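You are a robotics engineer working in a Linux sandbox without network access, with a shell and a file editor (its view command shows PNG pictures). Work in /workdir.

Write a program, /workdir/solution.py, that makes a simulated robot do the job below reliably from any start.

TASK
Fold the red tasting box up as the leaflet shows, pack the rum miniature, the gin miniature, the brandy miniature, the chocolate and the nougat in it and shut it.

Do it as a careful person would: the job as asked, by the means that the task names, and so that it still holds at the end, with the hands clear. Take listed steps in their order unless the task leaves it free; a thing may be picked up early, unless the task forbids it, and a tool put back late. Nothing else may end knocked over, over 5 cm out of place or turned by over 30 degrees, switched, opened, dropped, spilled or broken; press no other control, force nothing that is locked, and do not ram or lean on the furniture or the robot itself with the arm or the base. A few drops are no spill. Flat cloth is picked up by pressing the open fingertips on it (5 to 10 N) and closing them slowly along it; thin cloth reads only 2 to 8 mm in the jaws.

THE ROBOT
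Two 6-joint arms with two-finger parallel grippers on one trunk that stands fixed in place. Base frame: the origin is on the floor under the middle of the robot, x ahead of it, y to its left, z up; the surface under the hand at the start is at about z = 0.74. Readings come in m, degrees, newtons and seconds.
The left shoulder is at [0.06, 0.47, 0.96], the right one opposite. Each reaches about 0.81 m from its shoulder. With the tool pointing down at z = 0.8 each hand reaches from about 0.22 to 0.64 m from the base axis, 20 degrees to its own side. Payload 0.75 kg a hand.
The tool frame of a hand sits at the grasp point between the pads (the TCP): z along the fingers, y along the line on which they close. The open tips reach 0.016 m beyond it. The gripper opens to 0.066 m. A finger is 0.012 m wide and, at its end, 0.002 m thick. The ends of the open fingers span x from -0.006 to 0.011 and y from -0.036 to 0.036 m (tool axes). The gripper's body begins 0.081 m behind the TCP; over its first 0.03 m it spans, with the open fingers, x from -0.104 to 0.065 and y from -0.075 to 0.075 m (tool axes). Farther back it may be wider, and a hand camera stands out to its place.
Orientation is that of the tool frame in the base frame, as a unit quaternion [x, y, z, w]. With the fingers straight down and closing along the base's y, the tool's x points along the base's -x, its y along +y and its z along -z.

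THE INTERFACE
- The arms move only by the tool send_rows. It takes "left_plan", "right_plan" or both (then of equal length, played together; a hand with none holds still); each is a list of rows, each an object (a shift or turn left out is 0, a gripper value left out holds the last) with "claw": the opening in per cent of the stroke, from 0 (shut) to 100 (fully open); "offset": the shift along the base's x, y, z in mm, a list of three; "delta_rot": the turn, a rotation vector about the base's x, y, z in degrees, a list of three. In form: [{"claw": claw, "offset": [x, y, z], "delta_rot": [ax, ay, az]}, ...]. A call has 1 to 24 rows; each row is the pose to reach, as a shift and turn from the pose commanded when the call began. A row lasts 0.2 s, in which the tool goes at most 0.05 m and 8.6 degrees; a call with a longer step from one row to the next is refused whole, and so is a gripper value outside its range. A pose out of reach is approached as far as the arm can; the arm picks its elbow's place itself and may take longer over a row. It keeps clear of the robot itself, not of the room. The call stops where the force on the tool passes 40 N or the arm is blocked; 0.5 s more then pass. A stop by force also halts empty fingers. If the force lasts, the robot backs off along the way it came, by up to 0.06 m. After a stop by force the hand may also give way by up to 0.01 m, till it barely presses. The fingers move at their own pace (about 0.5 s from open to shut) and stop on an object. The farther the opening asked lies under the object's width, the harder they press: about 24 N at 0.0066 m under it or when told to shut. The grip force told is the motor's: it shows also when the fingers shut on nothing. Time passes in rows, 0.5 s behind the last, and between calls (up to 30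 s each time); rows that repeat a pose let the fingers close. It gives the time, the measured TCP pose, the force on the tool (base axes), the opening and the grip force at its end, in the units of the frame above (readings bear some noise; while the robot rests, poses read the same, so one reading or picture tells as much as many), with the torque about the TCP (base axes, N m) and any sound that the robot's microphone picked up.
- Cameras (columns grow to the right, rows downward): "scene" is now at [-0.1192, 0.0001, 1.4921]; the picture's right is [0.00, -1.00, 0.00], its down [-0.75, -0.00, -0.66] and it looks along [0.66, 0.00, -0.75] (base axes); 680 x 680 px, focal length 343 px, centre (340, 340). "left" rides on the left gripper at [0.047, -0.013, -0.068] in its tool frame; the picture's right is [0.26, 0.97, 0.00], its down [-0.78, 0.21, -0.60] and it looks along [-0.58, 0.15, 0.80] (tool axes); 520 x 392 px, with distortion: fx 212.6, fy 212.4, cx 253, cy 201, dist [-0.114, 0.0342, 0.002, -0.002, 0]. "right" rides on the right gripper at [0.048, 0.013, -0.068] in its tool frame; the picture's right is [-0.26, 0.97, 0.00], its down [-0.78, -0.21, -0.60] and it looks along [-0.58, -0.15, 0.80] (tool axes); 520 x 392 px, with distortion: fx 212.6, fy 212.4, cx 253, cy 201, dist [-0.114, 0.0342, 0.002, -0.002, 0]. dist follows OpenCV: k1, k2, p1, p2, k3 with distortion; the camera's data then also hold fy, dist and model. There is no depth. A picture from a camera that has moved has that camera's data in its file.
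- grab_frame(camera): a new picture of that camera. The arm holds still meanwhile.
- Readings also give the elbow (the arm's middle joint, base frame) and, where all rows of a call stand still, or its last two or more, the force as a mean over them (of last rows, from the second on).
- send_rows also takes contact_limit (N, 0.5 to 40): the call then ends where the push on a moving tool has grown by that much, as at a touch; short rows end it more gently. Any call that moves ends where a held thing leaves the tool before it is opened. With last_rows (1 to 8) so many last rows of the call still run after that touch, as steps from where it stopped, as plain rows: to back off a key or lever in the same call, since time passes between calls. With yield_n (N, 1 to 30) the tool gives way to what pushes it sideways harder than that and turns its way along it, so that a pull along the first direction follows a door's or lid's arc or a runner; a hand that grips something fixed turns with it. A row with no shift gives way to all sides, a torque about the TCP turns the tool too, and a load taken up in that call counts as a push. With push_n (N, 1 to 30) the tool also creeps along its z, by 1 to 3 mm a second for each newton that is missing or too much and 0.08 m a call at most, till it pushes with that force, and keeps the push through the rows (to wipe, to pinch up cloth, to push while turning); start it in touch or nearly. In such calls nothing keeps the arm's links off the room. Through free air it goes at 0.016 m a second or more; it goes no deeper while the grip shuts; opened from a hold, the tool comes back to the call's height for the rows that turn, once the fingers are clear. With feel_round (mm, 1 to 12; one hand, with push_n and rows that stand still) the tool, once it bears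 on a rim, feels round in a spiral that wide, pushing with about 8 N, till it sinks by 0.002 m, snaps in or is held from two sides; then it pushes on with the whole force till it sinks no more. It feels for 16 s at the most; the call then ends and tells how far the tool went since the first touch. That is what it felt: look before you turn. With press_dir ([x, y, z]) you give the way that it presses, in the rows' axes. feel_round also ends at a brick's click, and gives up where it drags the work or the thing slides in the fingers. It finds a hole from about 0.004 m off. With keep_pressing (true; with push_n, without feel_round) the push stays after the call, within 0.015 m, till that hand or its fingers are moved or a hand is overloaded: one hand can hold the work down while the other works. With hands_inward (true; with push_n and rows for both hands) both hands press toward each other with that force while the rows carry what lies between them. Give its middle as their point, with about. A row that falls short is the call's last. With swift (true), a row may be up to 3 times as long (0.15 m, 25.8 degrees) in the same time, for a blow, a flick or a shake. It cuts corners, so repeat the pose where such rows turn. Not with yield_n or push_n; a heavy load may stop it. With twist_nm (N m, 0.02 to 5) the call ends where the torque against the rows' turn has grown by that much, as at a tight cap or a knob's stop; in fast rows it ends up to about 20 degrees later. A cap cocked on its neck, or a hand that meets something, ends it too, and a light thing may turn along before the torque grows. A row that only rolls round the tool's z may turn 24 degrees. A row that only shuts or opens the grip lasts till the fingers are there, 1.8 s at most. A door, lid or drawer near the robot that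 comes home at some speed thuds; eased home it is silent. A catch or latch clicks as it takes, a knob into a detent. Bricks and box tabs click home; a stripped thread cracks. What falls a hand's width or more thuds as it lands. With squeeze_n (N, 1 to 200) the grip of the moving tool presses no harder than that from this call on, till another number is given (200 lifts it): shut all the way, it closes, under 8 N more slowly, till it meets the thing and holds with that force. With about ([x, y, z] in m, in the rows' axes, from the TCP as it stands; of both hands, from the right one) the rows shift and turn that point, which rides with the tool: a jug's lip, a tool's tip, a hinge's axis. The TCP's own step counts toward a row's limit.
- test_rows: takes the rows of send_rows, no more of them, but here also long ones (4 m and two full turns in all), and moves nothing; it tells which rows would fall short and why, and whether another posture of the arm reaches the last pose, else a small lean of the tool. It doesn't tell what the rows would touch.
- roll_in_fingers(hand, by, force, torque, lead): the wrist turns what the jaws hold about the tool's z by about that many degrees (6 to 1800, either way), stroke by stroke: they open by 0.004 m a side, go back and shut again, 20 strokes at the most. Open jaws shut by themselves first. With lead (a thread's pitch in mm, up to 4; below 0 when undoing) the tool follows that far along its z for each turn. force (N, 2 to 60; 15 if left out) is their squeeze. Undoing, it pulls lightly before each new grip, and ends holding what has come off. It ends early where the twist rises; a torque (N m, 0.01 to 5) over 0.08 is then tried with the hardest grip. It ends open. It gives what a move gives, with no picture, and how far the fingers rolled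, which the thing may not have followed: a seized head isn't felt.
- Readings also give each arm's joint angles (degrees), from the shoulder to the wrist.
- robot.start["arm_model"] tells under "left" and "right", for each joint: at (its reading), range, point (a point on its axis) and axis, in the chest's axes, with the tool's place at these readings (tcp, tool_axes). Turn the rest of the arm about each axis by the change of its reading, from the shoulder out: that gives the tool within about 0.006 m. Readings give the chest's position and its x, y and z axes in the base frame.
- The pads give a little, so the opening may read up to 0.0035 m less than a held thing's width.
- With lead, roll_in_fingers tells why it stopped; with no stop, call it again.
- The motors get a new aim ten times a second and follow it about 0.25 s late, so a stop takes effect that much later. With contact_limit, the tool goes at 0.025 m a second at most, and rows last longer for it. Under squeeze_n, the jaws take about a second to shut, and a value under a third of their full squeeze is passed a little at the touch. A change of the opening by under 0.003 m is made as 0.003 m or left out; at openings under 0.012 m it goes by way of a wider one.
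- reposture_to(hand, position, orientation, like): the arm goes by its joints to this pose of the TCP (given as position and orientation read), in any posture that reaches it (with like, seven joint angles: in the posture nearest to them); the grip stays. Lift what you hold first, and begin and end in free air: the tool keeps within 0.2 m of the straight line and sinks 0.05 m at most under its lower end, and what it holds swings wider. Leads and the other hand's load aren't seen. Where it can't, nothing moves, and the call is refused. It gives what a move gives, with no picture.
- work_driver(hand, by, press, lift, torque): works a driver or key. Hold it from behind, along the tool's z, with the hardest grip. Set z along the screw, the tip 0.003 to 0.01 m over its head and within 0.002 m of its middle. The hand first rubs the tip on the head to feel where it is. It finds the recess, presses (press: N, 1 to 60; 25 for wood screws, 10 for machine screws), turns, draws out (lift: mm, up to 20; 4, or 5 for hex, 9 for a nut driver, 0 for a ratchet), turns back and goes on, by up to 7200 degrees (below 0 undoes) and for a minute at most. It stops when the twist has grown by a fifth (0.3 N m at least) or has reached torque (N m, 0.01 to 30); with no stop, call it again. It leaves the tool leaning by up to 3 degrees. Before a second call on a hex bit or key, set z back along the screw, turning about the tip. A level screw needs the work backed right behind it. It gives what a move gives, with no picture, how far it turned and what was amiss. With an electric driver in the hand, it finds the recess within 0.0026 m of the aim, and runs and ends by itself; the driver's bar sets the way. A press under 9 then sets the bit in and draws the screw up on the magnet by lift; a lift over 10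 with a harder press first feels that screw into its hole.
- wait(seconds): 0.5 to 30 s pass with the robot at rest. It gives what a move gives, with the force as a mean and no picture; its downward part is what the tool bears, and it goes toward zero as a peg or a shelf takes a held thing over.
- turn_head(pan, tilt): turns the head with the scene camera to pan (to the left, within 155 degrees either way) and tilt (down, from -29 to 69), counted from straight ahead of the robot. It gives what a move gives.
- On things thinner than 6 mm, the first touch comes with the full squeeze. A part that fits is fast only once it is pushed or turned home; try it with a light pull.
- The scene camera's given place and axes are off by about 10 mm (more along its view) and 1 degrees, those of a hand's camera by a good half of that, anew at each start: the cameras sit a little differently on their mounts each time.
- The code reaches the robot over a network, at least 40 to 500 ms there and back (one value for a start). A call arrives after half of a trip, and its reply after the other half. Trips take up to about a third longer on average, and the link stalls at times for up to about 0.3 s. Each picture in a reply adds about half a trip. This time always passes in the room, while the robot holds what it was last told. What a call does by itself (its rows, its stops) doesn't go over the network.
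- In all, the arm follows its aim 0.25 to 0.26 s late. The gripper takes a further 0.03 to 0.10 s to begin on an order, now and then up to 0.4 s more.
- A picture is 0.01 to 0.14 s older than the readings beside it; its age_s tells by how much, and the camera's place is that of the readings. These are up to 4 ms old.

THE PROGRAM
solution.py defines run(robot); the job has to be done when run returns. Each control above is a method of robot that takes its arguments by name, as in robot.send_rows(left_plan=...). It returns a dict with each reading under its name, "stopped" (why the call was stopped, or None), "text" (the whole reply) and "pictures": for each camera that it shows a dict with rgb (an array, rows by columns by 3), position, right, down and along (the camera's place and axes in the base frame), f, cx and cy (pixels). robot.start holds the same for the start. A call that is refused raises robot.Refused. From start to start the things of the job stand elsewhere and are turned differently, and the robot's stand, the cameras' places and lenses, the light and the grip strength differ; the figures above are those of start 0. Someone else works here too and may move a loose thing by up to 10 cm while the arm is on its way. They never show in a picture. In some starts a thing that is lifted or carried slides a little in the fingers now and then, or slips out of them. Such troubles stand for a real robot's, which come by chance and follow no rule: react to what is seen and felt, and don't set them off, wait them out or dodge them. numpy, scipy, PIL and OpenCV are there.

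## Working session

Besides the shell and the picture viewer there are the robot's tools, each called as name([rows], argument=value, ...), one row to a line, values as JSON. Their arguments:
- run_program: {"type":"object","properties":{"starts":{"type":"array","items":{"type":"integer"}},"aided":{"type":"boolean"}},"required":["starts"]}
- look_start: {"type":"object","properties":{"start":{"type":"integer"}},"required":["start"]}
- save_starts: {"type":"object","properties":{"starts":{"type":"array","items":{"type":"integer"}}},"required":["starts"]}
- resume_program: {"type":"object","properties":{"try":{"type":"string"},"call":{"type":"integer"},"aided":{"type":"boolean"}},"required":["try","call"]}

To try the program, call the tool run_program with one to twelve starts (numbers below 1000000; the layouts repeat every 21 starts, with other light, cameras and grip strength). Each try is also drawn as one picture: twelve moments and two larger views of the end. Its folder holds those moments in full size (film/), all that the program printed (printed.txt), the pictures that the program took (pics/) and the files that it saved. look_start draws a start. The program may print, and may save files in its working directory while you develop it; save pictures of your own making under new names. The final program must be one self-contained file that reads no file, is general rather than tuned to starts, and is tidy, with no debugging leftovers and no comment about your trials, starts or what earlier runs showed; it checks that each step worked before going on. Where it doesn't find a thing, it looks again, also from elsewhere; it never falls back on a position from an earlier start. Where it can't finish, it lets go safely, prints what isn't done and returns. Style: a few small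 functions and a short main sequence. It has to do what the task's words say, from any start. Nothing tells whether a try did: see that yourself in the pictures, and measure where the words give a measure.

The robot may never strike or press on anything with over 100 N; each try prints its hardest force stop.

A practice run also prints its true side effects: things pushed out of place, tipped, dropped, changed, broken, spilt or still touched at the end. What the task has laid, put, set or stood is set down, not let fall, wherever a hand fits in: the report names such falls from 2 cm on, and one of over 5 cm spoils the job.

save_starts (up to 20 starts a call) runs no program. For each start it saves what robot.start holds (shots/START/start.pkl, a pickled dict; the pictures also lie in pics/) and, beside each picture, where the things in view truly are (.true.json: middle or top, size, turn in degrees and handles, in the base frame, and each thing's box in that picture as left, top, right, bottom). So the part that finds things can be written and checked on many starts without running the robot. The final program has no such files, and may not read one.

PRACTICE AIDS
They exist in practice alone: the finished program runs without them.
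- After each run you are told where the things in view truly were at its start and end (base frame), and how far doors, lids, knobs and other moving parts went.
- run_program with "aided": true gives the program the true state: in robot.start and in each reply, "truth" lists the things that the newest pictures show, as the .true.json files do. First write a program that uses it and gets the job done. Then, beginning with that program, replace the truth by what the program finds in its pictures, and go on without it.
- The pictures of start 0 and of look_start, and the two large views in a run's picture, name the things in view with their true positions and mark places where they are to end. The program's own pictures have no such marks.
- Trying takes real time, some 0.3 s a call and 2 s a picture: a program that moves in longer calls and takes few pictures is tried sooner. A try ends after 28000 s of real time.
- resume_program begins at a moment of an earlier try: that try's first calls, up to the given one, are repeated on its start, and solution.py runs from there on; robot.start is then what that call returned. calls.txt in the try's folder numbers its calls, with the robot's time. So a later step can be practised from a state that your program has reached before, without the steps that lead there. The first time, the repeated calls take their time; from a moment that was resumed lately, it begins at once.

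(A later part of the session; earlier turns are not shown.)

```bash
cd /workdir && cat src/d_fold.py
```

```text
# ------------------------------------------------------------------------------------------------ folding
Crease = namedtuple("Crease", "at out facing width")
GRIP_REACH = 20


def near(a, b, mm, degrees):
    """Whether two places (x, y, yaw, ...) are about the same."""
    return np.hypot(a[0] - b[0], a[1] - b[1]) < mm and abs(wrapped(a[2] - b[2])) < degrees


def clear_view(rig, but=None, height=110):
    for arm in rig.arms:
        if arm is not but:
            arm.step_aside(height)


def drag_path(rig, arm, goal):
    """The path of a shut hand that presses on the box and drags it to a goal, its fingers trailing where there is room."""
    poses = [lying(*state) for state in np.linspace(rig.box[:3], goal, 9)]

    def option(across, along, lean):
        points = [origin + axes @ [across, along, BOARD] for origin, axes in poses]
        force = 8 * (points[-1] - points[0]) / (np.linalg.norm(points[-1] - points[0]) + 3) - 13 * UP
        aims = [tip_aim(point, frame(leaning(-X, lean), x=arm.side * Y), force=force)._replace(on_box=False) for point in points]
        return min(arm.room(*aims), 12) + 0.2 * lean - 0.01 * abs(across), aims

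    inside = 5 if 20 < rig.angle("front") < 80 else -35
    alongs = (inside + 250,) if arm is rig.left else (inside, -150) if rig.angle("inner") < 5 else (inside,)
    return max((option(across, along, lean) for along in alongs for across in (0, -30, 30, -62, 62) for lean in (0, 20)),
               key=lambda o: o[0])[1]


def bring(rig, x, y, mm=12, degrees=4):
    """Slides the box under the fingertips to a place, square to the robot."""
    for tries in range(8):
        if near(rig.box, (x, y, 0), mm, degrees):
            return
        before, mm = rig.box[:3].copy(), min(mm, 14)
        paths = {arm: drag_path(rig, arm, before + (1.05 + 0.15 * tries) * ([x, y, 0] - before)) for arm in rig.arms}
        rooms = {arm: arm.room(*path) for arm, path in paths.items()}
        paths = {arm: path for arm, path in paths.items() if rooms[arm] >= min(0, max(rooms.values()))}
        for arm in rig.arms:
            arm.travel(shifted(paths[arm][0], 65 * UP)) if arm in paths else arm.step_aside()
        rig.follow()
        if near(rig.box, before, 8, 4):
            with suppress(Halted):
                rig.move({arm: [shifted(path[0], 4 * UP), shifted(path[0], 3 * UP), path[0]] for arm, path in paths.items()})
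                rig.move({arm: path + path[-1:] * 2 for arm, path in paths.items()}, step=12, push_n=11, press_dir=[0, 0, -1])
            rig.move({arm: [shifted(arm.here(), 3 * UP), shifted(arm.here(), 65 * UP)] for arm in paths}, step=15)
            rig.follow()
    raise Failed("the box won't slide to its place")


def straddle(crease, inset, tilt, opening, rise=0.0, press=0.0, shove=0.0, twist=0.0):
    """The hand across a crease: one fingertip on the board inset from it, the hand's body tilted inward."""
    axes = frame(leaning(crease.out, tilt), x=crease.facing)
    return tip_aim(crease.at - inset * crease.out + UP * (BOARD / 2 + rise + 2.4 * sind(tilt)), axes, opening,
                   -np.sign(axes[:, 1] @ crease.out), -press * UP - shove * crease.out, twist * np.cross(crease.out, UP))


def pinch(crease, angle, press, twist=0.0):
    """The shut hand over the edge of a panel that stands at angle, pressing its crease down."""
    along = crease.out * cosd(angle) + UP * sind(angle)
    return tip_aim(crease.at + GRIP_REACH * along, frame(-along, x=crease.facing), force=-press * UP,
                   twist=np.cross(twist * crease.out + GRIP_REACH * press * along, UP))


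def crease_of(arm, name, along):
    """The crease of a panel that lies flat, at a point along it, with the hand turned the easier way round."""
    _, at, out, outline = PANELS[name]
    run, width = np.abs(np.cross(out, UP)), ((outline - at) @ out).max()
    return max((Crease(at + along * run + BOARD / 2 * UP, out, s * run, width) for s in (1, -1)),
               key=lambda crease: arm.room(*[straddle(crease, 0, tilt, OPEN) for tilt in (0, 25, 48)]))


def prise(rig, arm, crease, angle):
    """Pins the board beside a crease with one fingertip and levers the panel's edge up with the other."""
    opening, tilt = 9 + crease.width * cosd(angle), -3 if angle < 6 else 0
    wide = min(OPEN, opening + 10 * (angle > 6))
    arm.go(straddle(crease, 5, 0, wide, 25))
    arm.settle(straddle(crease, 5, tilt / 2, wide, 4))
    down = straddle(crease, 5, tilt, opening, press=20, shove=2)
    down = down._replace(load=down.load * [1, 1, 1, 0.6, 0.6, 0.6])
    arm.work(down, down, *opened(down, 0), squeeze_n=13)
    for tilt in (14, 28, 42):
        arm.work(*opened(straddle(crease, 0, tilt, arm.width, press=21, shove=5, twist=250), 0, 1), swing=2.5)
        if arm.grip < 4 or arm.width < 8:
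            return
    rig.wait(3)


def astride(arm, crease, angle):
    """Lowers the open fingers on either side of a raised panel."""
    reach = crease.width * cosd(angle)
    opening, inset = min(OPEN, 16 + abs(reach)), 6 + max(0, -reach) - 12 * max(0, cosd(angle))
    arm.go(straddle(crease, inset, 0, opening, 55))
    arm.settle(straddle(crease, inset, 0, opening, GRIP_REACH * sind(angle) - 1.5), 1.2)


def overbend(rig, arm, crease, angle, seconds, peak):
    """Takes a raised panel by its faces and holds it bent far over, so that it springs back to nearly upright."""
    astride(arm, crease, angle)
    arm.work(*opened(arm.aim, 0), squeeze_n=200)
    arm.work(pinch(crease, 90, 4, 100), *[pinch(crease, a, 7, 200) for a in (105, 120, peak)], swing=4)
    rig.wait(seconds)
    arm.work(pinch(crease, 115, 4), pinch(crease, 92, 2))


def fold_up(rig, arm, name, along, station, enough, seconds, peak=137):
    """Raises a flat panel, with the box at a station, till it stays at least at the angle enough."""
    for _ in range(10):
        bring(rig, *station, 5)
        clear_view(rig, arm)
        crease = crease_of(arm, name, along)
        hover = straddle(crease, 5, 0, 50, 58)
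        if np.linalg.norm(rig.in_room(hover).place - arm.aim.place) > 30:
            arm.travel(hover)
            rig.follow(arm)
        if not near(rig.box, (*station[:2], 0), station[2] + 5, 7):
            continue
        bending = rig.angle(name) > 27
        with suppress(Halted):
            overbend(rig, arm, crease, rig.angle(name), seconds, peak) if bending else prise(rig, arm, crease, rig.angle(name))
        arm.let_go(40 if bending else OPEN, 45)
        arm.travel(hover)
        rig.expect({name: peak - 57 if bending else 22}, 25)
        rig.follow(arm)
        if rig.angle(name) > enough:
            return
    raise Failed(f"the {name} won't stay up")


def hold_down(arm, point, axes, opening, newtons):
    press = tip_aim(np.array(point, float), axes, opening, force=-newtons * UP)
    arm.travel(shifted(press, 80 * UP))
    arm.go(shifted(press, 4 * UP))
    arm.work(press)


def fold_sides(rig):
    fold_up(rig, rig.right, "near side", -20, (430, -118, 15), 72, 15)
    fold_up(rig, rig.right, "far side", -30, (335, -100, 25), 72, 15)


def on_ear(side, end, flip, angle, opening, rise=0.0, off=0.0):
    """The hand over the top edge of an ear that has swung in by angle."""
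    along = np.array([-side * sind(angle), end * cosd(angle), 0])
    return tip_aim([side * (101.5 + off), end * 73.5, 32 + rise] + 35 * along, frame(-UP, x=flip * along), opening)


def fold_ear(rig, arm, side, end):
    """Takes an ear by its faces and swings it in, well past square; false if it wasn't in the fingers throughout."""
    flip = max((1, -1), key=lambda f: arm.room(*[on_ear(side, end, f, a, 0) for a in range(0, 151, 15)]))
    arm.travel(on_ear(side, end, flip, 0, 34, 45, 5))
    rig.follow(arm)
    try:
        arm.settle(on_ear(side, end, flip, 0, 34, 24, 5), 2)
        arm.work(on_ear(side, end, flip, 0, 34, 0, 5), *opened(on_ear(side, end, flip, 0, 0, 0, 4), 0), squeeze_n=20)
        held = arm.width > 1
        if held:
            arm.work(*[on_ear(side, end, flip, a, 0) for a in range(10, 151, 20)], swing=7)
            rig.wait(5)
            held = arm.width > 1
            arm.work(*[on_ear(side, end, flip, a, 0) for a in (130, 110, 90)], swing=7)
    except Halted:
        held = False
    arm.let_go(30, 55)
    return held


def fold_ears(rig):
    bring(rig, 364, 4)
    for arm, holder, end, word, along in ((rig.right, rig.left, -1, "front", 200), (rig.left, rig.right, 1, "back", -150)):
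        arm.step_aside()
        hold_down(holder, (10, along, BOARD), frame(-UP, x=holder.side * Y), OPEN, 12)
        for side, tag in ((1, "far"), (-1, "near")):
            if not any(fold_ear(rig, arm, side, end) for _ in range(3)):
                raise Failed(f"the {tag} {word} ear won't fold")
            rig.expect({f"{tag} {word} ear": 86}, 5)
        holder.let_go()
    clear_view(rig)
    rig.follow()


def at_front(x, u, z, lean, opening, finger, force=(0, 0)):
    """A fingertip u inside the front crease and z over it; finger 1 is the one toward the lid."""
    return tip_aim(np.array([x, u - 76.5, z + BOARD / 2]), frame(leaning(Y, lean), x=-X), opening, finger, (0, *force))


def fork(upper, lower, force):
    """The two fingertips at two points (u, z) about the front wall."""
    gap = np.subtract(upper, lower)
    return at_front(60, *upper, np.degrees(np.arctan2(gap[1], gap[0])), np.hypot(*gap), 1, force)


def raise_front(rig, arm):
    """Lifts the front wall by the bent inner wall, far enough for a finger to get under it."""
    flat, start = crease_of(arm, "inner", 0), rig.angle("front")

    def ridge(angle):
        return flat._replace(at=flat.at + 54.5 * ((1 - cosd(angle)) * Y + sind(angle) * UP))

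    arm.travel(straddle(ridge(start), 0, 0, 44, 55), 135)
    astride(arm, ridge(start), start + rig.angle("inner"))
    arm.work(*opened(pinch(ridge(start), 90, 0), 0), step=4, squeeze_n=200)
    arm.work(*[pinch(ridge(a), 100, -7 * cosd(a)) for a in np.linspace(start, 68, 6)], step=6)
    rig.wait(3)
    arm.work(pinch(ridge(38), 95, 0), step=6)
    arm.let_go(30, 45)


def roll_over(rig, arm, holder):
    """Pushes the front wall nearly upright with one finger and rolls the inner wall over the ears with the other."""
    arm.travel(at_front(60, -115, 50, 60, 42, -1), 135)
    arm.go(at_front(60, -100, 16, 60, 42, -1), at_front(60, -80, 15, 60, 42, -1), step=20)
    arm.work(*[at_front(60, u, z, lean, 42, -1, force) for u, z, lean, force in (
        (-52, 15, 60, (1, 0)), (-36, 21, 62, (3, 0)), (-26, 28, 64, (4, 1)), (-17, 33, 65, (5, 1)))], step=6)
    for upper, lower, force in (((14, 66), (-12, 34), (4, -3)), ((28, 54), (-10, 33), (2, -7)), ((28, 38), (-9, 28), (-2, -7))):
        arm.work(fork(upper, lower, force), step=6)
    holder.let_go(0, 100)
    holder.go(shifted(holder.aim, 100 * Y))
    holder.travel(shifted(on_ridge(rise=45), [-20, 190, 0]))


def on_ridge(newtons=0, rise=0):
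    return tip_aim(np.array([-72, -72, 54 + rise]), frame(leaning(X - 0.2 * Y, 11), x=Y), force=newtons * (0.06 * Y - UP))


def pinch_wall(arm):
    """Closes the fingers on the rolled wall, turning with the inner wall so that they don't have to slide on it."""
    arm.work(fork((29, 25), (-5, 12), (0, -4)), step=4)
    for upper in ((24, 22), (20, 18), (15, 14), (10, 12)):
        arm.work(*opened(fork(upper, (-3, 12), (0, -9)), 0, 4), step=2, swing=2, squeeze_n=200)
    arm.work(*opened(fork((10, 12), (-3, 12), (0, -3)), 0, 6), squeeze_n=5)


def press_tabs(rig, arm, presser, newtons):
    """Presses on the pinched wall's ridge while the fingers stroke it down, and then with both hands."""
    presser.go(shifted(on_ridge(rise=35), [-20, 50, 0]))
    rig.expect({"front": 90, "rim": 55, "inner": 122}, 2)
    rig.follow(presser, 20)
    presser.settle(on_ridge(rise=20), 2)
    presser.settle(on_ridge(rise=7))
    presser.work(*[on_ridge(newtons * share) for share in (0.2, 0.4, 0.55, 0.7, 0.8, 0.9, 0.95, 1, 1, 1)])
    rig.wait(4)
    arm.work(at_front(60, 3.5, 7, 0, 0, 0, (0, -12)), step=2, squeeze_n=7)
    arm.work(*opened(at_front(60, 4, 14, 0, 0, 0), 26), squeeze_n=200)
    arm.work(at_front(60, 4, 62, 0, 26, 0), *opened(at_front(60, 4, 62, 0, 0, 0), 3))
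    arm.settle(at_front(60, 4, 58, 0, 3, 0))
    arm.work(*[at_front(60, 4, 50, 0, 3, 0, (0, -f)) for f in (5, 12, 18, 20)], step=4)
    rig.wait(3)


def latch(rig, arm, presser):
    """Presses ever harder till the tabs click; the first press may do no more than break the rim's crease in."""
    clicks = rig.clicks
    for newtons in (26, 29, 31):
        with suppress(Halted):
            pinch_wall(arm)
            press_tabs(rig, arm, presser, newtons)
        arm.let_go(OPEN, 20)
        presser.work(on_ridge(rise=10), shifted(on_ridge(rise=45), [-20, 190, 0]))
        if rig.clicks > clicks:
            return True
        arm.work(fork((45, 55), (-15, 50), (0, 0)), fork((38, 30), (-12, 20), (0, 0)), step=10)
    return False


def fold_front(rig):
    arm, holder, station = rig.right, rig.left, (368, 15)
    fold_up(rig, arm, "inner", 0, (360, 4, 18), 45, 8, 128)
    for _ in range(3):
        bring(rig, *station)
        try:
            hold_down(holder, (0, 15, BOARD), frame(leaning(-Y, 30), x=-Y), 40, 13)
            rig.follow(slack=40)
            if rig.angle("front") < 28:
                raise_front(rig, arm)
            roll_over(rig, arm, holder)
            rig.expect({name: 89 for name in BOX_STATE if name.endswith(("side", "ear"))}, 2)
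            latched = latch(rig, arm, holder)
        except Halted:
            latched = False
            holder.let_go()
        arm.let_go()
        clear_view(rig, height=150)
        rig.expect({"inner": 92, "rim": 88, "front": 90} if latched else {"inner": 75, "rim": 20, "front": 45}, 2 if latched else 20)
        rig.follow()
        if latched:
            return
    raise Failed("the inner wall's tabs won't click into their slots")


def crease_wings_and_flap(rig):
    for name, along, station in (("far wing", 10, (360, 15, 30)), ("flap", 0, (365, 10, 35)), ("near wing", 10, (442, 15, 16))):
        fold_up(rig, rig.left, name, along, station, 70, 8)


def lid_point(back, lid, r, off=0.0, x=0.0):
    """A point r from the lid's crease and off outside its middle plane, the lid's direction and its outward normal."""
    wall, along, outward = (Y * cosd(a) + UP * sind(a) for a in (back, back + lid, back + lid - 90))
    return [x, 76.5, BOARD / 2] + 47.5 * wall + r * along + off * outward, along, outward


def on_wing(flip, back, opening, rise=0.0, pull=0.0, lid=0.0):
    """The fingers on the near wing's faces, which pivots in them as the back wall rises."""
    point, along, outward = lid_point(back, lid, 105, 0, -97.3)
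    up, slant = -outward * sind(81) - X * cosd(81), 90 - 0.67 * back - lid
    behind = cosd(slant) * along + sind(slant) * up
    return tip_aim(point + 25 * up + rise * behind, frame(-behind, y=flip * np.cross(along, up)), opening, force=pull * along)


def raise_back(rig):
    """Lifts the lid by its near wing, keeping it taut so that the back wall's crease takes the whole bend."""
    arm, holder = rig.left, rig.right
    bring(rig, 385, 15)
    for _ in range(3):
        start = rig.angle("back")
        flip = max((1, -1), key=lambda f: arm.room(*[on_wing(f, a, 0) for a in (0, 45, 90)]))
        arm.travel(on_wing(flip, start, 30, 50), 110 + 2 * start)
        hold_down(holder, (20, 10, BOARD), frame(leaning(Y, 20), x=Y), 40, 12)
        rig.follow(arm, 40)
        with suppress(Halted):
            arm.settle(on_wing(flip, start, 30), 2)
            arm.work(*opened(arm.aim, 0, 5), squeeze_n=16)
            arm.work(*[on_wing(flip, a, 0, pull=3) for a in np.linspace(start, 90, 10)], on_wing(flip, 90, 0, pull=3, lid=3), step=15)
            rig.wait(5)
            arm.work(*[on_wing(flip, a, 0) for a in (80, 70, 60, 50)], step=15)
        arm.work(*opened(arm.aim, 25), arm.reachable(shifted(arm.aim._replace(opening=25), -50 * arm.aim.axes[:, 2])), step=15, squeeze_n=200)
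        arm.step_aside(230)
        holder.let_go(40)
        holder.step_aside()
        rig.expect({"back": 42}, 25)
        rig.expect({"lid": 1}, 2)
        rig.follow()
        if rig.angle("back") > 30:
            return
    raise Failed("the back wall won't stay up")
```

```bash
cd /workdir && cat src/b_see.py src/dev.py
```

```text
# ------------------------------------------------------------------------------------------------ seeing
Picture = namedtuple("Picture", "rgb pose focus centre dist close")


def picture(data, flip):
    """A camera's data in this program's units, mirrored if flip is -1."""
    mirror, (k1, k2, p1, p2) = np.array([1, flip, 1]), data.get("dist", np.zeros(4))[:4]
    rgb = np.float32(data["rgb"][:, ::flip])
    place = 1000 * mirror * data["position"] - TABLE_HEIGHT * UP
    centre = np.array([data["cx"] if flip > 0 else rgb.shape[1] - data["cx"], data["cy"]]) - 0.5
    return Picture(rgb, (place, frame(mirror * data["along"], y=mirror * data["down"])),
                   np.array([data["f"], data.get("fy", data["f"])]), centre, (k1, k2, p1, flip * p2), "dist" in data)


def project(pic, points):
    """Pixels of points given in the camera's frame; NaN outside its cone."""
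    x, y = points[:, :2].T / np.where(points[:, 2] > 5, points[:, 2], np.nan)
    k1, k2, p1, p2 = pic.dist
    r2 = x * x + y * y
    gain = np.where(r2 < 4, 1 + k1 * r2 + k2 * r2 * r2, np.nan)
    return np.column_stack([x * gain + 2 * p1 * x * y + p2 * (r2 + 2 * x * x),
                            y * gain + p1 * (r2 + 2 * y * y) + 2 * p2 * x * y]) * pic.focus + pic.centre


def sample(image, pixels, fill=np.nan):
    at = np.nan_to_num(pixels, nan=-9)
    return map_coordinates(image, [at[..., 1], at[..., 0]], order=1, cval=fill, output=np.float32)


def find_edges(field, at, normal, reach, least):
    """Along each normal, how far off the field falls most steeply (NaN where it doesn't)."""
    steps = np.arange(-reach - 1.5, reach + 1.6, 0.5)
    profile = sample(field, at[:, None] + normal[:, None] * steps[:, None])
    fall, steps = np.nan_to_num(profile[:, :-4] - profile[:, 4:], nan=-999), steps[3:-3]
    before, here, after = fall[:, :-2], fall[:, 1:-1], fall[:, 2:]
    peak = (here >= np.maximum(before, after)) & (np.minimum(before, after) > -999) & (here > least)
    best = np.arange(len(at)), (peak * here * np.exp(-0.5 * (steps / reach) ** 2)).argmax(1)
    fine = 0.25 * (before - after)[best] / np.minimum((before - 2 * here + after)[best], -1e-6)
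    return np.where(peak[best], steps[best[1]] + fine, np.nan)


def fit_edges(pic, model, measure, mean, cov, reaches, start=None):
    """Robustly updates an estimate (mean, cov) so that a model's edges lie on those of a picture.

    model(x) gives edge points and tangents in the camera's frame; measure(x, pixels, normals, reach) tells how far
    along its normal each edge really lies."""
    x, prior = np.array(mean if start is None else start, float), np.linalg.inv(cov)
    probes = np.diag(np.sqrt(np.diag(cov)) * 1e-3)
    for reach in reaches:
        points, tangents = model(x)
        at = project(pic, points)
        along = project(pic, points + 0.1 * tangents) - at
        normal = along[:, ::-1] * [-1, 1] / np.linalg.norm(along, axis=1)[:, None]
        offset = measure(x, at, normal, reach)
        ok = np.isfinite(offset)
        slopes = np.nan_to_num([((project(pic, model(x + e)[0][ok]) - at[ok]) * normal[ok]).sum(1) / e.sum() for e in probes])
        step = np.zeros(len(x))
        for scale in reach * np.array([0.6, 0.4, 0.25, 0.25]):
            weighted = slopes * (1 + ((offset[ok] - step @ slopes) / scale) ** 2) ** -2 / (2 * scale) ** 2
            info = prior + weighted @ slopes.T
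            step = np.linalg.solve(info, weighted @ offset[ok] + prior @ (mean - x))
        x = x + step
    return x, np.linalg.inv(info)


def find_mount(pic, nominal, opening):
    """Where a hand's camera really sits in the tool frame, from the outlines of the open fingers."""
    points, tangents = [], []
    for s in (1, -1):
        for a, b, n in (((15.28, 15.09, -14), (9.11, 2.37, 16), 20), ((9.11, 0, 16), (-0.57, 0, 16.05), 4),
                        ((-0.57, 0, 16.05), (-18.57, 4.95, -34), 25)):
            a, b = ((end + Y * opening / 2) * [1, s, 1] for end in (a, b))
            points += [a + (b - a) * (i + 0.8) / (n + 0.6) for i in range(n)]
            tangents += [s * unit(b - a)] * n
    darkness = -60 * np.log(pic.rgb.max(2) + 30)

    def model(x):
        place, axes = nudged(nominal, x)
        return (points - place) @ axes, tangents @ axes

    error, _ = fit_edges(pic, model, lambda x, at, normal, reach: find_edges(darkness, at, normal, reach, 9), np.zeros(6),
                         np.diag(np.square([4, 4, 6, 0.3, 0.3, 0.3])), (30, 24, 16, 9, 5, 3, 2))
    return nudged(nominal, error)


def redness(rgb, grain):
    """How red each pixel is; NaN on and beside black parts over grain pixels wide, which hide what lies behind."""
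    red = rgb @ np.float32([1, -1.5, 0.5])
    black = np.uint8((rgb.max(2) < 85) & (red < 0.25 * rgb[..., 0] + 4))
    kernel = np.ones((grain, grain))
    return np.where(cv2.dilate(cv2.morphologyEx(black, cv2.MORPH_OPEN, kernel), kernel), np.nan, red)


def box_edges(box, eye, face=1):
    """Points and tangents along the rims of the panels' faces toward a camera (face -1: away), in its frame."""
    points, tangents = [], []
    for name, (origin, axes) in panel_poses(box).items():
        toward = np.sign((eye[0] - origin) @ axes[:, 2])
        points.append((RIMS[name][0] + face * toward * BOARD / 2 * UP) @ axes.T + origin)
        tangents.append(toward * RIMS[name][1] @ axes.T)
    return (np.vstack(points) - eye[0]) @ eye[1], np.vstack(tangents) @ eye[1]


def visible_edges(pic, box, eye, at, normal):
    """Which rim points show as an end of the red: those on the silhouette, and unhidden ones beside a cut face."""
    mask = np.zeros(pic.rgb.shape[:2], np.uint8)
    for rim in np.split(at, np.cumsum([len(r[0]) for r in RIMS.values()])[:-1]):
        rim = rim[np.isfinite(rim[:, 0])]
        if len(rim) > 2:
            cv2.fillPoly(mask, [np.int32(np.round(16 * rim))], 1, shift=4)
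    on_outline = sample(cv2.morphologyEx(mask, cv2.MORPH_CLOSE, np.ones((3, 3))), at + 2.5 * normal, 1) < 0.5
    band = ((project(pic, box_edges(box, eye, -1)[0]) - at) * normal).sum(1)
    by_cut = np.concatenate([r[2] for r in RIMS.values()]) & (band > 2.5)
    rays = box_edges(box, eye)[0] @ eye[1].T
    for name, (origin, axes) in panel_poses(box).items():
        start, local = (eye[0] - origin) @ axes, rays @ axes
        share = -start[2] / (local[:, 2] + 1e-9)
        by_cut &= ~((0 < share) & (share < 0.97) & within(PANELS[name].outline, start + share[:, None] * local))
    return on_outline | by_cut


class Plan:
    """A picture redrawn as if seen from straight above, on the level of the point middle."""

    def __init__(self, pic, middle, half, cell):
        self.eye, self.cell, self.corner = pic.pose[0], cell, middle - half * (X + Y)
        n = 2 * int(half / cell) + 1
        self.points = self.corner + cell * np.moveaxis(np.mgrid[:n, :n, :1], 0, -1)[:, :, 0]
        at = project(pic, (self.points.reshape(-1, 3) - self.eye) @ pic.pose[1]).reshape(n, n, 2)
        self.rgb = np.dstack([sample(pic.rgb[..., k], at, 0) for k in range(3)])

    def draw(self, solids):
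        """The cells that convex solids cover, as the camera sees them."""
        mask = np.zeros(self.rgb.shape[:2], np.float32)
        for corners in solids:
            rays = corners - self.eye
            cells = (self.eye + rays * (self.corner[2] - self.eye[2]) / np.minimum(rays[:, 2:], -1) - self.corner) / self.cell
            cv2.fillConvexPoly(mask, cv2.convexHull(np.int32(16 * cells[:, 1::-1])), 1, shift=4)
        return mask

    def match(self, evidence, stencils, slack):
        """The score, index and shift of the stencil that fits the evidence best within slack of where it is drawn."""
        k = int(slack / self.cell)
        scores = np.array([cv2.matchTemplate(evidence, s[k:-k, k:-k], cv2.TM_CCORR) for s in stencils])
        index, *cell = np.unravel_index(scores.argmax(), scores.shape)
        return scores.max(), index, self.cell * (np.array(cell) - k)

    def red(self):
        """1 where the box's red shows, -1 where it doesn't, 0 where that can't be told."""
        share = redness(self.rgb, 3) / (self.rgb[..., 0] + 1)
        return np.float32(np.nan_to_num(np.clip(8 * (share - 0.4), -1, 1)))


def box_solids(box):
    return [PANELS[name].outline @ axes.T + origin for name, (origin, axes) in panel_poses(box).items()]


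def match_box(pic, box, slack, yaws):
    """The box's state with the place and yaw at which it covers the red best, and the share that red bears out."""
    plan = Plan(pic, np.r_[box[:2], 0], 340 + slack, 4)
    states = [np.r_[box[:2], box[2] + yaw, box[3:]] for yaw in yaws]
    stencils = [plan.draw(box_solids(state)) for state in states]
    score, index, shift = plan.match(plan.red(), stencils, slack)
    return np.r_[box[:2] + shift, states[index][2:]], score / stencils[index].sum()


def match_hinge(pics, box, name, doubt):
    """The angle of a hinge at which the box covers the red in some pictures best."""
    index, angles = BOX_STATE.index(name), np.arange(0, 120, 3)
    origin, axes = panel_poses(box)[name]
    scores = -20 * np.square((angles - box[index]) / doubt)
    for pic in pics:
        plan = Plan(pic, (origin + axes @ PANELS[name].crease) * (X + Y), 200, 2)
        red = plan.red()
        scores += [(plan.draw(box_solids(np.r_[box[:index], a, box[index + 1:]])) * red).sum() for a in angles]
    return angles[scores.argmax()]


# Logarithms of red over green, blue over green, and green, each taken relative to the table's colour.
COLOURS = {"table": (0, 0, -0.15), "red": (0.88, -0.08, -0.75), "amber": (0.6, -0.58, -0.8), "gold": (0.2, -0.6, -0.15),
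           "blue": (-0.44, 0.32, -0.4), "green": (-0.33, -0.54, -0.6), "black": (0.08, -0.12, -1.25),
           "white": (0, -0.03, 0.55), "cream": (0.07, -0.2, 0.25)}


def table_colour(pic):
    rgb = Plan(pic, 430 * X, 400, 6).rgb[45:90].reshape(-1, 3)
    return np.median(rgb[rgb.min(1) > np.maximum(0.72 * rgb.max(1), 70)], axis=0)


def colour_shares(rgb, table, names):
    """How much each pixel belongs to each of the named colours."""
    r, g, b = np.moveaxis(np.log((rgb + 1) / table), 2, 0)
    gaps = np.square((np.dstack([r - g, b - g, g])[:, :, None] - list(COLOURS.values())) / [0.12, 0.12, 0.25]).sum(3)
    weights = np.exp(0.5 * (gaps.min(2, keepdims=True) - gaps))
    shares = weights / weights.sum(2, keepdims=True) * rgb.any(2, keepdims=True)
    return np.float32(shares[..., [list(COLOURS).index(name) for name in names]])


def item_stencil(plan, item, spot):
    """Weights that reward each part's colour within that part, and punish it in a band around it."""
    origin, axes = lying(*spot)
    parts = [plan.draw([solid @ axes.T + origin]) for solid in item.solids]
    bands = [cv2.dilate(part, np.ones((2 * int(7 / plan.cell) + 1,) * 2)) - part for part in parts]
    parts[0] = np.maximum(parts[0] - sum(parts[1:]), 0)
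    weights = np.float32([0.6, 0.25, 0.15] if len(parts) > 1 else [1])
    return np.dstack([part / (part.sum() + 1) - band / (band.sum() + 1) for part, band in zip(parts, bands)]) * weights


def match_item(pic, table, item, spot, slack, yaws, cell, jaws=None):
    """Where near spot = (x, y, yaw, z) an item lies, and how well it shows there (0 to 1).

    With jaws = (pose, opening), black counts only between the fingers."""
    plan = Plan(pic, np.array([*spot[:2], spot[3] + 15]), slack + 75, cell)
    evidence = colour_shares(plan.rgb, table, item.colours)
    if jaws and "black" in item.colours:
        (place, axes), opening = jaws
        evidence[np.abs((plan.points - place) @ axes[:, 1]) > opening / 2] = 0
    stencils = [item_stencil(plan, item, spot + [0, 0, yaw, 0]) for yaw in yaws]
    score, index, shift = plan.match(evidence, stencils, slack)
    return spot + [*shift, yaws[index], 0], score


def search_item(pic, table, item):
    """The best place for an item on the whole table, and how well it shows there."""
    found = []
    for y in (-330, 0, 330):
        spot, _ = match_item(pic, table, item, np.array([450.0, y, 0, 0]), 240, range(0, 360, 15), 3)
        found.append(match_item(pic, table, item, spot, 15, range(0, 360, 5), 1.5))
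    return max(found, key=lambda match: match[1])


# ================= DEV ONLY
import pickle, sys, glob, os, time, traceback
np.set_printoptions(precision=1, suppress=True, linewidth=220)
TN = {"left side":"near side","right side":"far side","left front ear":"near front ear","right front ear":"far front ear","left back ear":"near back ear","right back ear":"far back ear","front wall":"front","wall top":"rim","inner wall":"inner","back wall":"back","lid":"lid","lid flap":"flap","left lid wing":"near wing","right lid wing":"far wing"}
SHORT = {n: "".join(w[0] for w in n.split()) if " " in n else n[:2] for n in BOX_STATE[3:]}
class D: T = [0, 0]; n = 0; truth = {}; fresh = set(); log = []; shots = 0; f = None; resume = None; stop_after = None; rig = None; t0 = time.time()
def note(*a):
    if D.f is None: D.f = open("trace.txt", "w")
    print(*a, file=D.f, flush=True)
def absorb(rig, reply):
    if "truth" not in reply: return
    D.fresh = set()
    for t in reply["truth"]:
        n = t["name"].replace("red tasting ", "").replace("box ", ""); n = TN.get(n, n)
        if rig.flip < 0 and n in SHORT: n = n.replace("near", "N").replace("far", "near").replace("N", "far")
        D.truth[n] = t; D.fresh.add(n)
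def true_spot(rig, n):
    t = D.truth.get(n)
    if not t: return np.full(4, np.nan)
    yaw = t["yaw"] + (90 if "mini" in n else 0)
    if rig.flip < 0: yaw = 180 - yaw if n == "box" else -yaw
    return np.array([t["centre"][0]*1000, t["centre"][1]*1000*rig.flip, wrapped(yaw), t["centre"][2]*1000 - 740])
def true_angles():
    return " ".join(f"{SHORT[n]}{t['now']:.0f}" for n in SHORT if n in D.fresh for t in [D.truth[n]] if abs(t["now"]) > 0.5)
def callers():
    f, out = sys._getframe(2), []
    while f:
        n = f.f_code.co_name
        if n not in ("move", "_call", "<genexpr>", "<listcomp>", "run", "_run", "look", "_look", "_follow", "<module>", "<lambda>", "_sight", "go_on") and f.f_globals is globals(): out.append(n)
        f = f.f_back
    return "<".join(out[:3])
_call0 = Rig.call
def _call(self, control, **k):
    t = time.time(); reply = _call0(self, control, **k); D.T[control == 'grab_frame'] += time.time() - t; D.n += 1; absorb(self, reply)
    if control == "grab_frame": return reply
    o, R = lying(*self.box[:3]); s = ""
    for arm in self.arms:
        if arm.name + "_plan" in k or (control == "wait" and np.any(arm.aim.load)):
            h = arm.here(); F = np.array(reply[arm.name + "_wrist_force"]) * [1, self.flip, 1]
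            s += f" {'LR'[arm is self.right]}{np.round((h.place + h.axes @ TIP - o) @ R).astype(int)} e{np.round((h.place - arm.aim.place) @ R).astype(int)} F{np.round(F @ R).astype(int)} w{arm.width:.1f} g{arm.grip:.0f}"
    odd = [l[:130] for l in reply["text"].split("\n") if "out of reach" in l or "heard" in l or "stopped in" in l]
    b = true_spot(self, "box")
    note(D.n, callers(), re.sub(r"\[ +", "[", re.sub(" +", " ", s)), "|", true_angles(), f"| {b[0]:.0f} {b[1]:.0f} {b[2]:.0f}", D.truth.get("box", {}).get("tilt") or "", *(["!!"] + odd if odd else []))
    D.log.append((D.n, callers(), {k_: v for k_, v in reply.items() if k_ != "pictures"}, self.x.copy(), {a.name: (tuple(a.aim), a.sent) for a in self.arms}))
    return reply
Rig.call = _call
_fit0 = Rig.fit
def _fit(self, pic, eye, reaches, arm=None):
    _fit0(self, pic, eye, reaches, arm)
    e = eye(self.x); pts, tan = box_edges(self.box, e); u = project(pic, pts); al = project(pic, pts + 0.1*tan) - u
    nrm = al[:, ::-1] * [-1, 1] / np.linalg.norm(al, axis=1)[:, None]; vis = visible_edges(pic, self.box, e, u, nrm)
    off = np.where(vis, find_edges(redness(pic.rgb, 7 if arm else 3), u, nrm, 4, 18), np.nan); ok = np.abs(off) < 1
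    im = np.ascontiguousarray(np.uint8(pic.rgb[:, :, ::-1]))
    if not arm:
        c = np.clip(np.nanmean(u, 0).astype(int), 135, 540); im = cv2.resize(im[c[1]-98:c[1]+98, c[0]-130:c[0]+130], None, fx=2, fy=2, interpolation=cv2.INTER_CUBIC); u = (u - c + [130.5, 98.5])*2 - 0.5
    for a, o, v in zip(u, ok, vis):
        if v and np.isfinite(a[0]) and abs(a).max() < 2000: cv2.circle(im, tuple((a*16).astype(int).tolist()), 10, (0,255,0) if o else (255,128,0), -1, cv2.LINE_AA, 4)
    cv2.imwrite(f"{D.n:04d}_{'LR'[arm is self.right] if arm else 's'}.jpg", im if not arm else im[::-1, ::-1])
    b = true_spot(self, "box")
    errs = " ".join(f"{SHORT[n]}{self.angle(n):.0f}" + (f"/{D.truth[n]['now']:.0f}" if n in D.fresh else "") for n in SHORT if abs(self.angle(n)) > 1 or n in D.fresh and abs(D.truth[n]["now"]) > 1)
    note(D.n, "FIT", "LR"[arm is self.right] if arm else "s", f"{ok.sum()}/{np.isfinite(off).sum()}", "box", self.box[:3], "err", self.box[:3] - b[:3], errs, self.x[arm.part] if arm else self.x[-6:])
Rig.fit = _fit
_sight0 = sight
def sight(rig, arm, name, spot, slack):
    try: s = _sight0(rig, arm, name, spot, slack)
    except Failed: note(D.n, "SIGHT none", name, spot, "true", true_spot(rig, name)); raise
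    note(D.n, "SIGHT", name, s, "moved", s[:3] - spot[:3], "err", (s - true_spot(rig, name))[:3], f"score {D.score:.2f} tilt", D.truth.get(name, {}).get("tilt"))
    return s
_mi = match_item
def match_item(*a):
    r = _mi(*a); D.score = r[1]; return r
_survey0 = survey
def survey(rig, names):
    _survey0(rig, names)
    note(D.n, "SURVEY", *[f"{n[:4]} {rig.spots[n][:3]} err {(rig.spots[n] - true_spot(rig, n))[:2]}" for n in names])
_Fi = Failed.__init__
def _fi(self, *a):
    _Fi(self, *a)
    if "too short" not in str(a) or "room" not in callers(): note(D.n, "FAILED", callers(), *a)
Failed.__init__ = _fi
def checkpoint(rig, k):
    arms = [{n: tuple(v) if n == "aim" else v for n, v in a.__dict__.items() if n != "rig"} for a in rig.arms]
    pickle.dump(({n: v for n, v in rig.__dict__.items() if n not in ("robot", "arms", "left", "right")}, arms, D.n, D.truth), open(f"ck{k}.pkl", "wb"))
def restore(robot, path):
    d, arms, D.n, D.truth = pickle.load(open(path, "rb")); rig = Rig.__new__(Rig); rig.__dict__.update(d); rig.robot = robot; rig.arms = []
    for a in arms:
        arm = Arm.__new__(Arm); arm.__dict__.update(a); arm.rig = rig; arm.aim = Aim(*arm.aim); rig.arms.append(arm)
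    rig.left, rig.right = rig.arms[::rig.flip]
    return rig
def _run(robot):
    k0, marks = 0, []
    if D.resume:
        here = np.array(robot.start["left_position"] + robot.start["right_position"]); k0 = D.resume[1]
        def gap(p):
            d, arms = pickle.load(open(p, "rb"))[:2]
            return np.abs(np.concatenate([(a["told"][0]*[1, d["flip"], 1] + [0, 0, 740])/1000 for a in arms]) - here).sum()
        rig = restore(robot, min([p for r in D.resume[0] for p in glob.glob(f"/workdir/runs/{r:03d}_*/ck{k0}.pkl")], key=gap))
    else: rig = Rig(robot)
    absorb(rig, robot.start)
    try:
        for k, (job, step) in list(enumerate(STEPS))[k0:]:
            checkpoint(rig, k); note("=====", k, job, "call", D.n, "flip", rig.flip); marks.append(f"{k}@{D.n}")
            if D.stop_after is not None and k > D.stop_after: break
            step(rig)
        else: print("DONE")
    except (Failed, robot.Refused) as e: print("FAILED", job, D.n, str(e)[:110]); note("ENDED", e)
    except Exception: print(traceback.format_exc()[-600:])
    print(*marks, true_angles(), f"real {time.time() - D.t0:.0f}s (moves {D.T[0]:.0f} pics {D.T[1]:.0f})")
    pickle.dump(D.log, open("log.pkl", "wb"))
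run = _run
```

```bash
cd /workdir && cat t5; cat sheet.py; ./t5 080_start0 818 870
```

```text
#!/bin/sh
FIT=1 ./tr $1 $2 $3 | grep -vE "^[0-9]+ (travel|let_go|settle|astride|hold_down|bring)" | sed -E 's/ nbe[0-9/]+//; s/ fbe[0-9/]+//; s/ w0.0 g[0-9]+//; s/roll_over/ro/; s/raise_front/rf/; s/ stopped in row ([0-9]+) \((.)[a-z]* hand\)(.{30}).*/ STOP r\1 \2\3/; s/ hand out of reach.*/ OOR/' | cut -c1-170
import cv2, numpy as np,glob,sys
# usage: sheet.py run cols scale sel [crop x0,y0,x1,y1]   sel: python slice or comma list of substrings
run=sorted(glob.glob(f'runs/{int(sys.argv[1]):03d}_*'))[0];cols=int(sys.argv[2]);sc=float(sys.argv[3]);sel=sys.argv[4]
fs=sorted(glob.glob(run+'/pics/*.png'))
kind=None
if '@' in sel: kind,sel=sel.split('@')
if kind=='hand': fs=[f for f in fs if 'scene' not in f]
elif kind=='film': fs=sorted(glob.glob(run+'/film/*.png'))
elif kind=='own': fs=sorted(glob.glob(run+'/*.jpg'))
elif kind: fs=[f for f in fs if kind in f]
if ':' in sel: fs=eval('fs['+sel+']')
else: fs=[f for f in fs if any(f.split('/')[-1].startswith(s) for s in sel.split(','))]
ims=[]
for f in fs:
    i=cv2.imread(f)
    if 'scene' in f or kind=='film':
        x0,y0,x1,y1=map(int,sys.argv[5].split(',')) if len(sys.argv)>5 else (210,250,470,446)
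        i=i[y0:y1,x0:x1]; k=520/(x1-x0); i=cv2.resize(i,None,fx=k,fy=k,interpolation=cv2.INTER_CUBIC)
    elif kind!='own': i=i[::-1,::-1]
    i=cv2.resize(i,None,fx=sc,fy=sc,interpolation=cv2.INTER_CUBIC if sc>1 else cv2.INTER_AREA)
    cv2.putText(i,f.split('/')[-1][:-4],(4,16),0,0.55,(0,255,255),1,cv2.LINE_AA);ims.append(i)
H=max(i.shape[0] for i in ims);W=max(i.shape[1] for i in ims)
ims=[np.pad(i,((0,H-i.shape[0]),(0,W-i.shape[1]),(0,0))) for i in ims]
while len(ims)%cols: ims.append(np.zeros_like(ims[0]))
cv2.imwrite('v/a.png',np.vstack([np.hstack(ims[k:k+cols]) for k in range(0,len(ims),cols)]))
818 FIT s 456/479 box [389.7 14.4 0.6] err [1.7 -11.6 -0.4] fr88/89 ri92/90 in92 ba40/39 fl82/81 ns90 nfe89 nw83/80 fs88 ffe88 fw83/83
824 swing_lid_over L[-86 258 92] e[-1 1 0] F[-2 1 2] w65.9 g0 | fr90 ri90 in89 ba39 fl81 ns89 nw80 fs89 | 388 26 1 
827 swing_lid_over L[-82 17 148] e[-1 1 0] F[-1 6 -1] w65.9 g0 | fr90 ri90 in89 ba90 li27 fl81 ns89 nw80 fs89 | 388 26 1 
828 swing_lid_over L[-81 15 147] e[0 -1 -1] F[-2 6 0] w65.9 g0 | fr90 ri90 in89 ba90 li27 fl81 ns89 nw80 fs89 | 388 26 1 
829 swing_lid_over R[2 -139 89] e[0 -1 -2] F[3 2 -3] | fr89 ri90 in89 ba90 li27 fl81 ns89 nw80 | 388 26 1 
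830 swing_lid_over L[-80 4 135] e[1 -1 -1] F[-2 6 0] w65.9 g0 | fr89 ri90 in89 ba90 li34 fl81 ns89 nw80 | 388 26 1 
831 FIT s 142/175 box [387.8 14. 0.] err [-0.2 -12. -1.] fr88/89 ri93/90 in92/89 ba90/90 li34/35 fl82/81 ns90/89 nfe89 nw88/80 fs88 ffe88 fw83
835 tuck_wings R[106 -6 123] e[6 -4 0] F[9 5 -1] L[-76 3 140] e[-3 -5 1] F[1 -5 -1] w48.1 g1 | ri90 li34 fl81 ns89 nw93 fs89 fw100 | 387 22 2 
836 tuck_wings R[106 -17 112] e[7 -6 -1] F[6 1 -2] L[-74 -6 127] e[-1 -2 -1] F[-4 6 1] w48.1 g1 | ri90 li41 fl81 ns89 nw98 fs89 fw98 | 387 22 2 
837 tuck_wings R[107 -27 97] e[7 -7 -2] F[1 -2 1] L[-74 -16 117] e[-1 -2 0] F[-2 5 2] w48.1 g1 | fr89 ri90 in89 li48 fl81 ns89 nw98 fs89 fw96 | 387 21 2 
838 tuck_wings R[107 -34 81] e[8 -9 -4] F[3 -1 0] L[-74 -24 104] e[-1 -2 1] F[-4 8 3] w48.5 g2 | fr89 ri90 in89 li56 fl82 ns89 nw98 fs89 fw93 | 386 22 3 
839 tuck_wings R[124 -85 136] e[2 2 -1] F[5 4 -2] L[-78 -25 98] e[3 0 -1] F[1 1 2] w65.9 g0 | fr89 ri90 in89 li56 fl82 ns89 nw87 fw87 | 386 22 3 
840 FIT s 252/295 box [388.8 11.5 2.3] err [2.8 -10.5 -0.7] fr88/89 ri93/90 in92/89 ba90 li57/56 fl82/82 ns90/89 nfe89 nw90/87 fs88 ffe88 fw87/87
843 tuck_flap R[29 -45 111] e[-1 -1 -2] F[6 6 1] w35.2 g0 | fr89 ri90 in89 li59 fl82 ns89 nw87 fw87 | 386 22 3 
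844 tuck_flap L[-82 5 139] e[0 -4 2] F[0 -6 -2] w65.9 g0 | fr89 ri90 in89 li59 fl82 ns89 nw87 fs89 fw87 | 386 22 3 
847 tuck_flap L[31 104 36] e[1 1 0] F[-3 2 1] w50.0 g0 | fr89 ri90 in90 ba90 li59 fl82 fw87 | 386 22 3 
848 FIT s 228/268 box [388.4 10.8 2.] err [2.4 -11.2 -1.] fr88/89 ri93/90 in92/90 ba90/90 li57/59 fl82/82 ns90 nfe89 nw90 fs88 ffe88 fw87/87
850 tuck_flap L[30 83 35] e[0 0 -2] F[-4 5 1] w50.0 g0 | fr89 ri90 in90 ba90 li59 fl82 fw87 | 386 22 3 
851 tuck_flap R[29 -49 98] e[-1 0 -2] F[6 7 0] w35.2 g0 | fr89 ri90 in90 ba90 li65 fl82 fw87 | 386 22 3 
852 tuck_flap R[30 -47 92] e[0 -1 -2] F[4 2 0] w25.5 g0 L[31 83 36] e[1 0 0] F[-4 7 1] w50.0 g0 | fr89 ri90 in90 ba90 li68 fl109 fw87 | 386 22 3 
853 tuck_flap R[30 -53 64] e[0 1 -2] F[1 0 4] w26.3 g2 | fr89 ri90 in90 ba90 li80 fl105 fs89 fw88 | 386 22 3 
854 tuck_flap R[28 -67 67] e[-2 0 -5] F[-4 -5 1] w45.1 g0 L[31 81 36] e[1 -2 0] F[-2 2 2] w50.0 g0 | fr89 ri90 in90 ba90 li82 fl96 fw88 | 386 20 2 
855 tuck_flap R[29 -66 63] e[-1 2 13] F[-9 -9 26] w43.3 g0 | fr89 ri90 in90 ba90 li83 fl95 fs89 fw88 | 386 20 2 
856 wait<tuck_flap R[29 -66 63] e[-1 2 12] F[-7 -8 27] w43.7 g0 | fr89 ri90 in90 ba91 li83 fl95 fs89 fw88 | 386 20 2 
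857 tuck_flap L[31 200 138] e[0 -2 2] F[5 -3 -1] w50.0 g0 | fr89 ri90 in90 li83 fl95 nw88 fs89 fw88 | 386 20 2 
862 FIT s 232/276 box [387.9 40.6 1.4] err [1.9 20.6 -0.6] fr88/89 ri93/90 in92 ba90/50 li88/48 fl88/82 ns90 nfe89 nw90/82 fs88 ffe88 fw87/83
862 FAILED shut the lid won't stay shut
ENDED the lid won't stay shut
```

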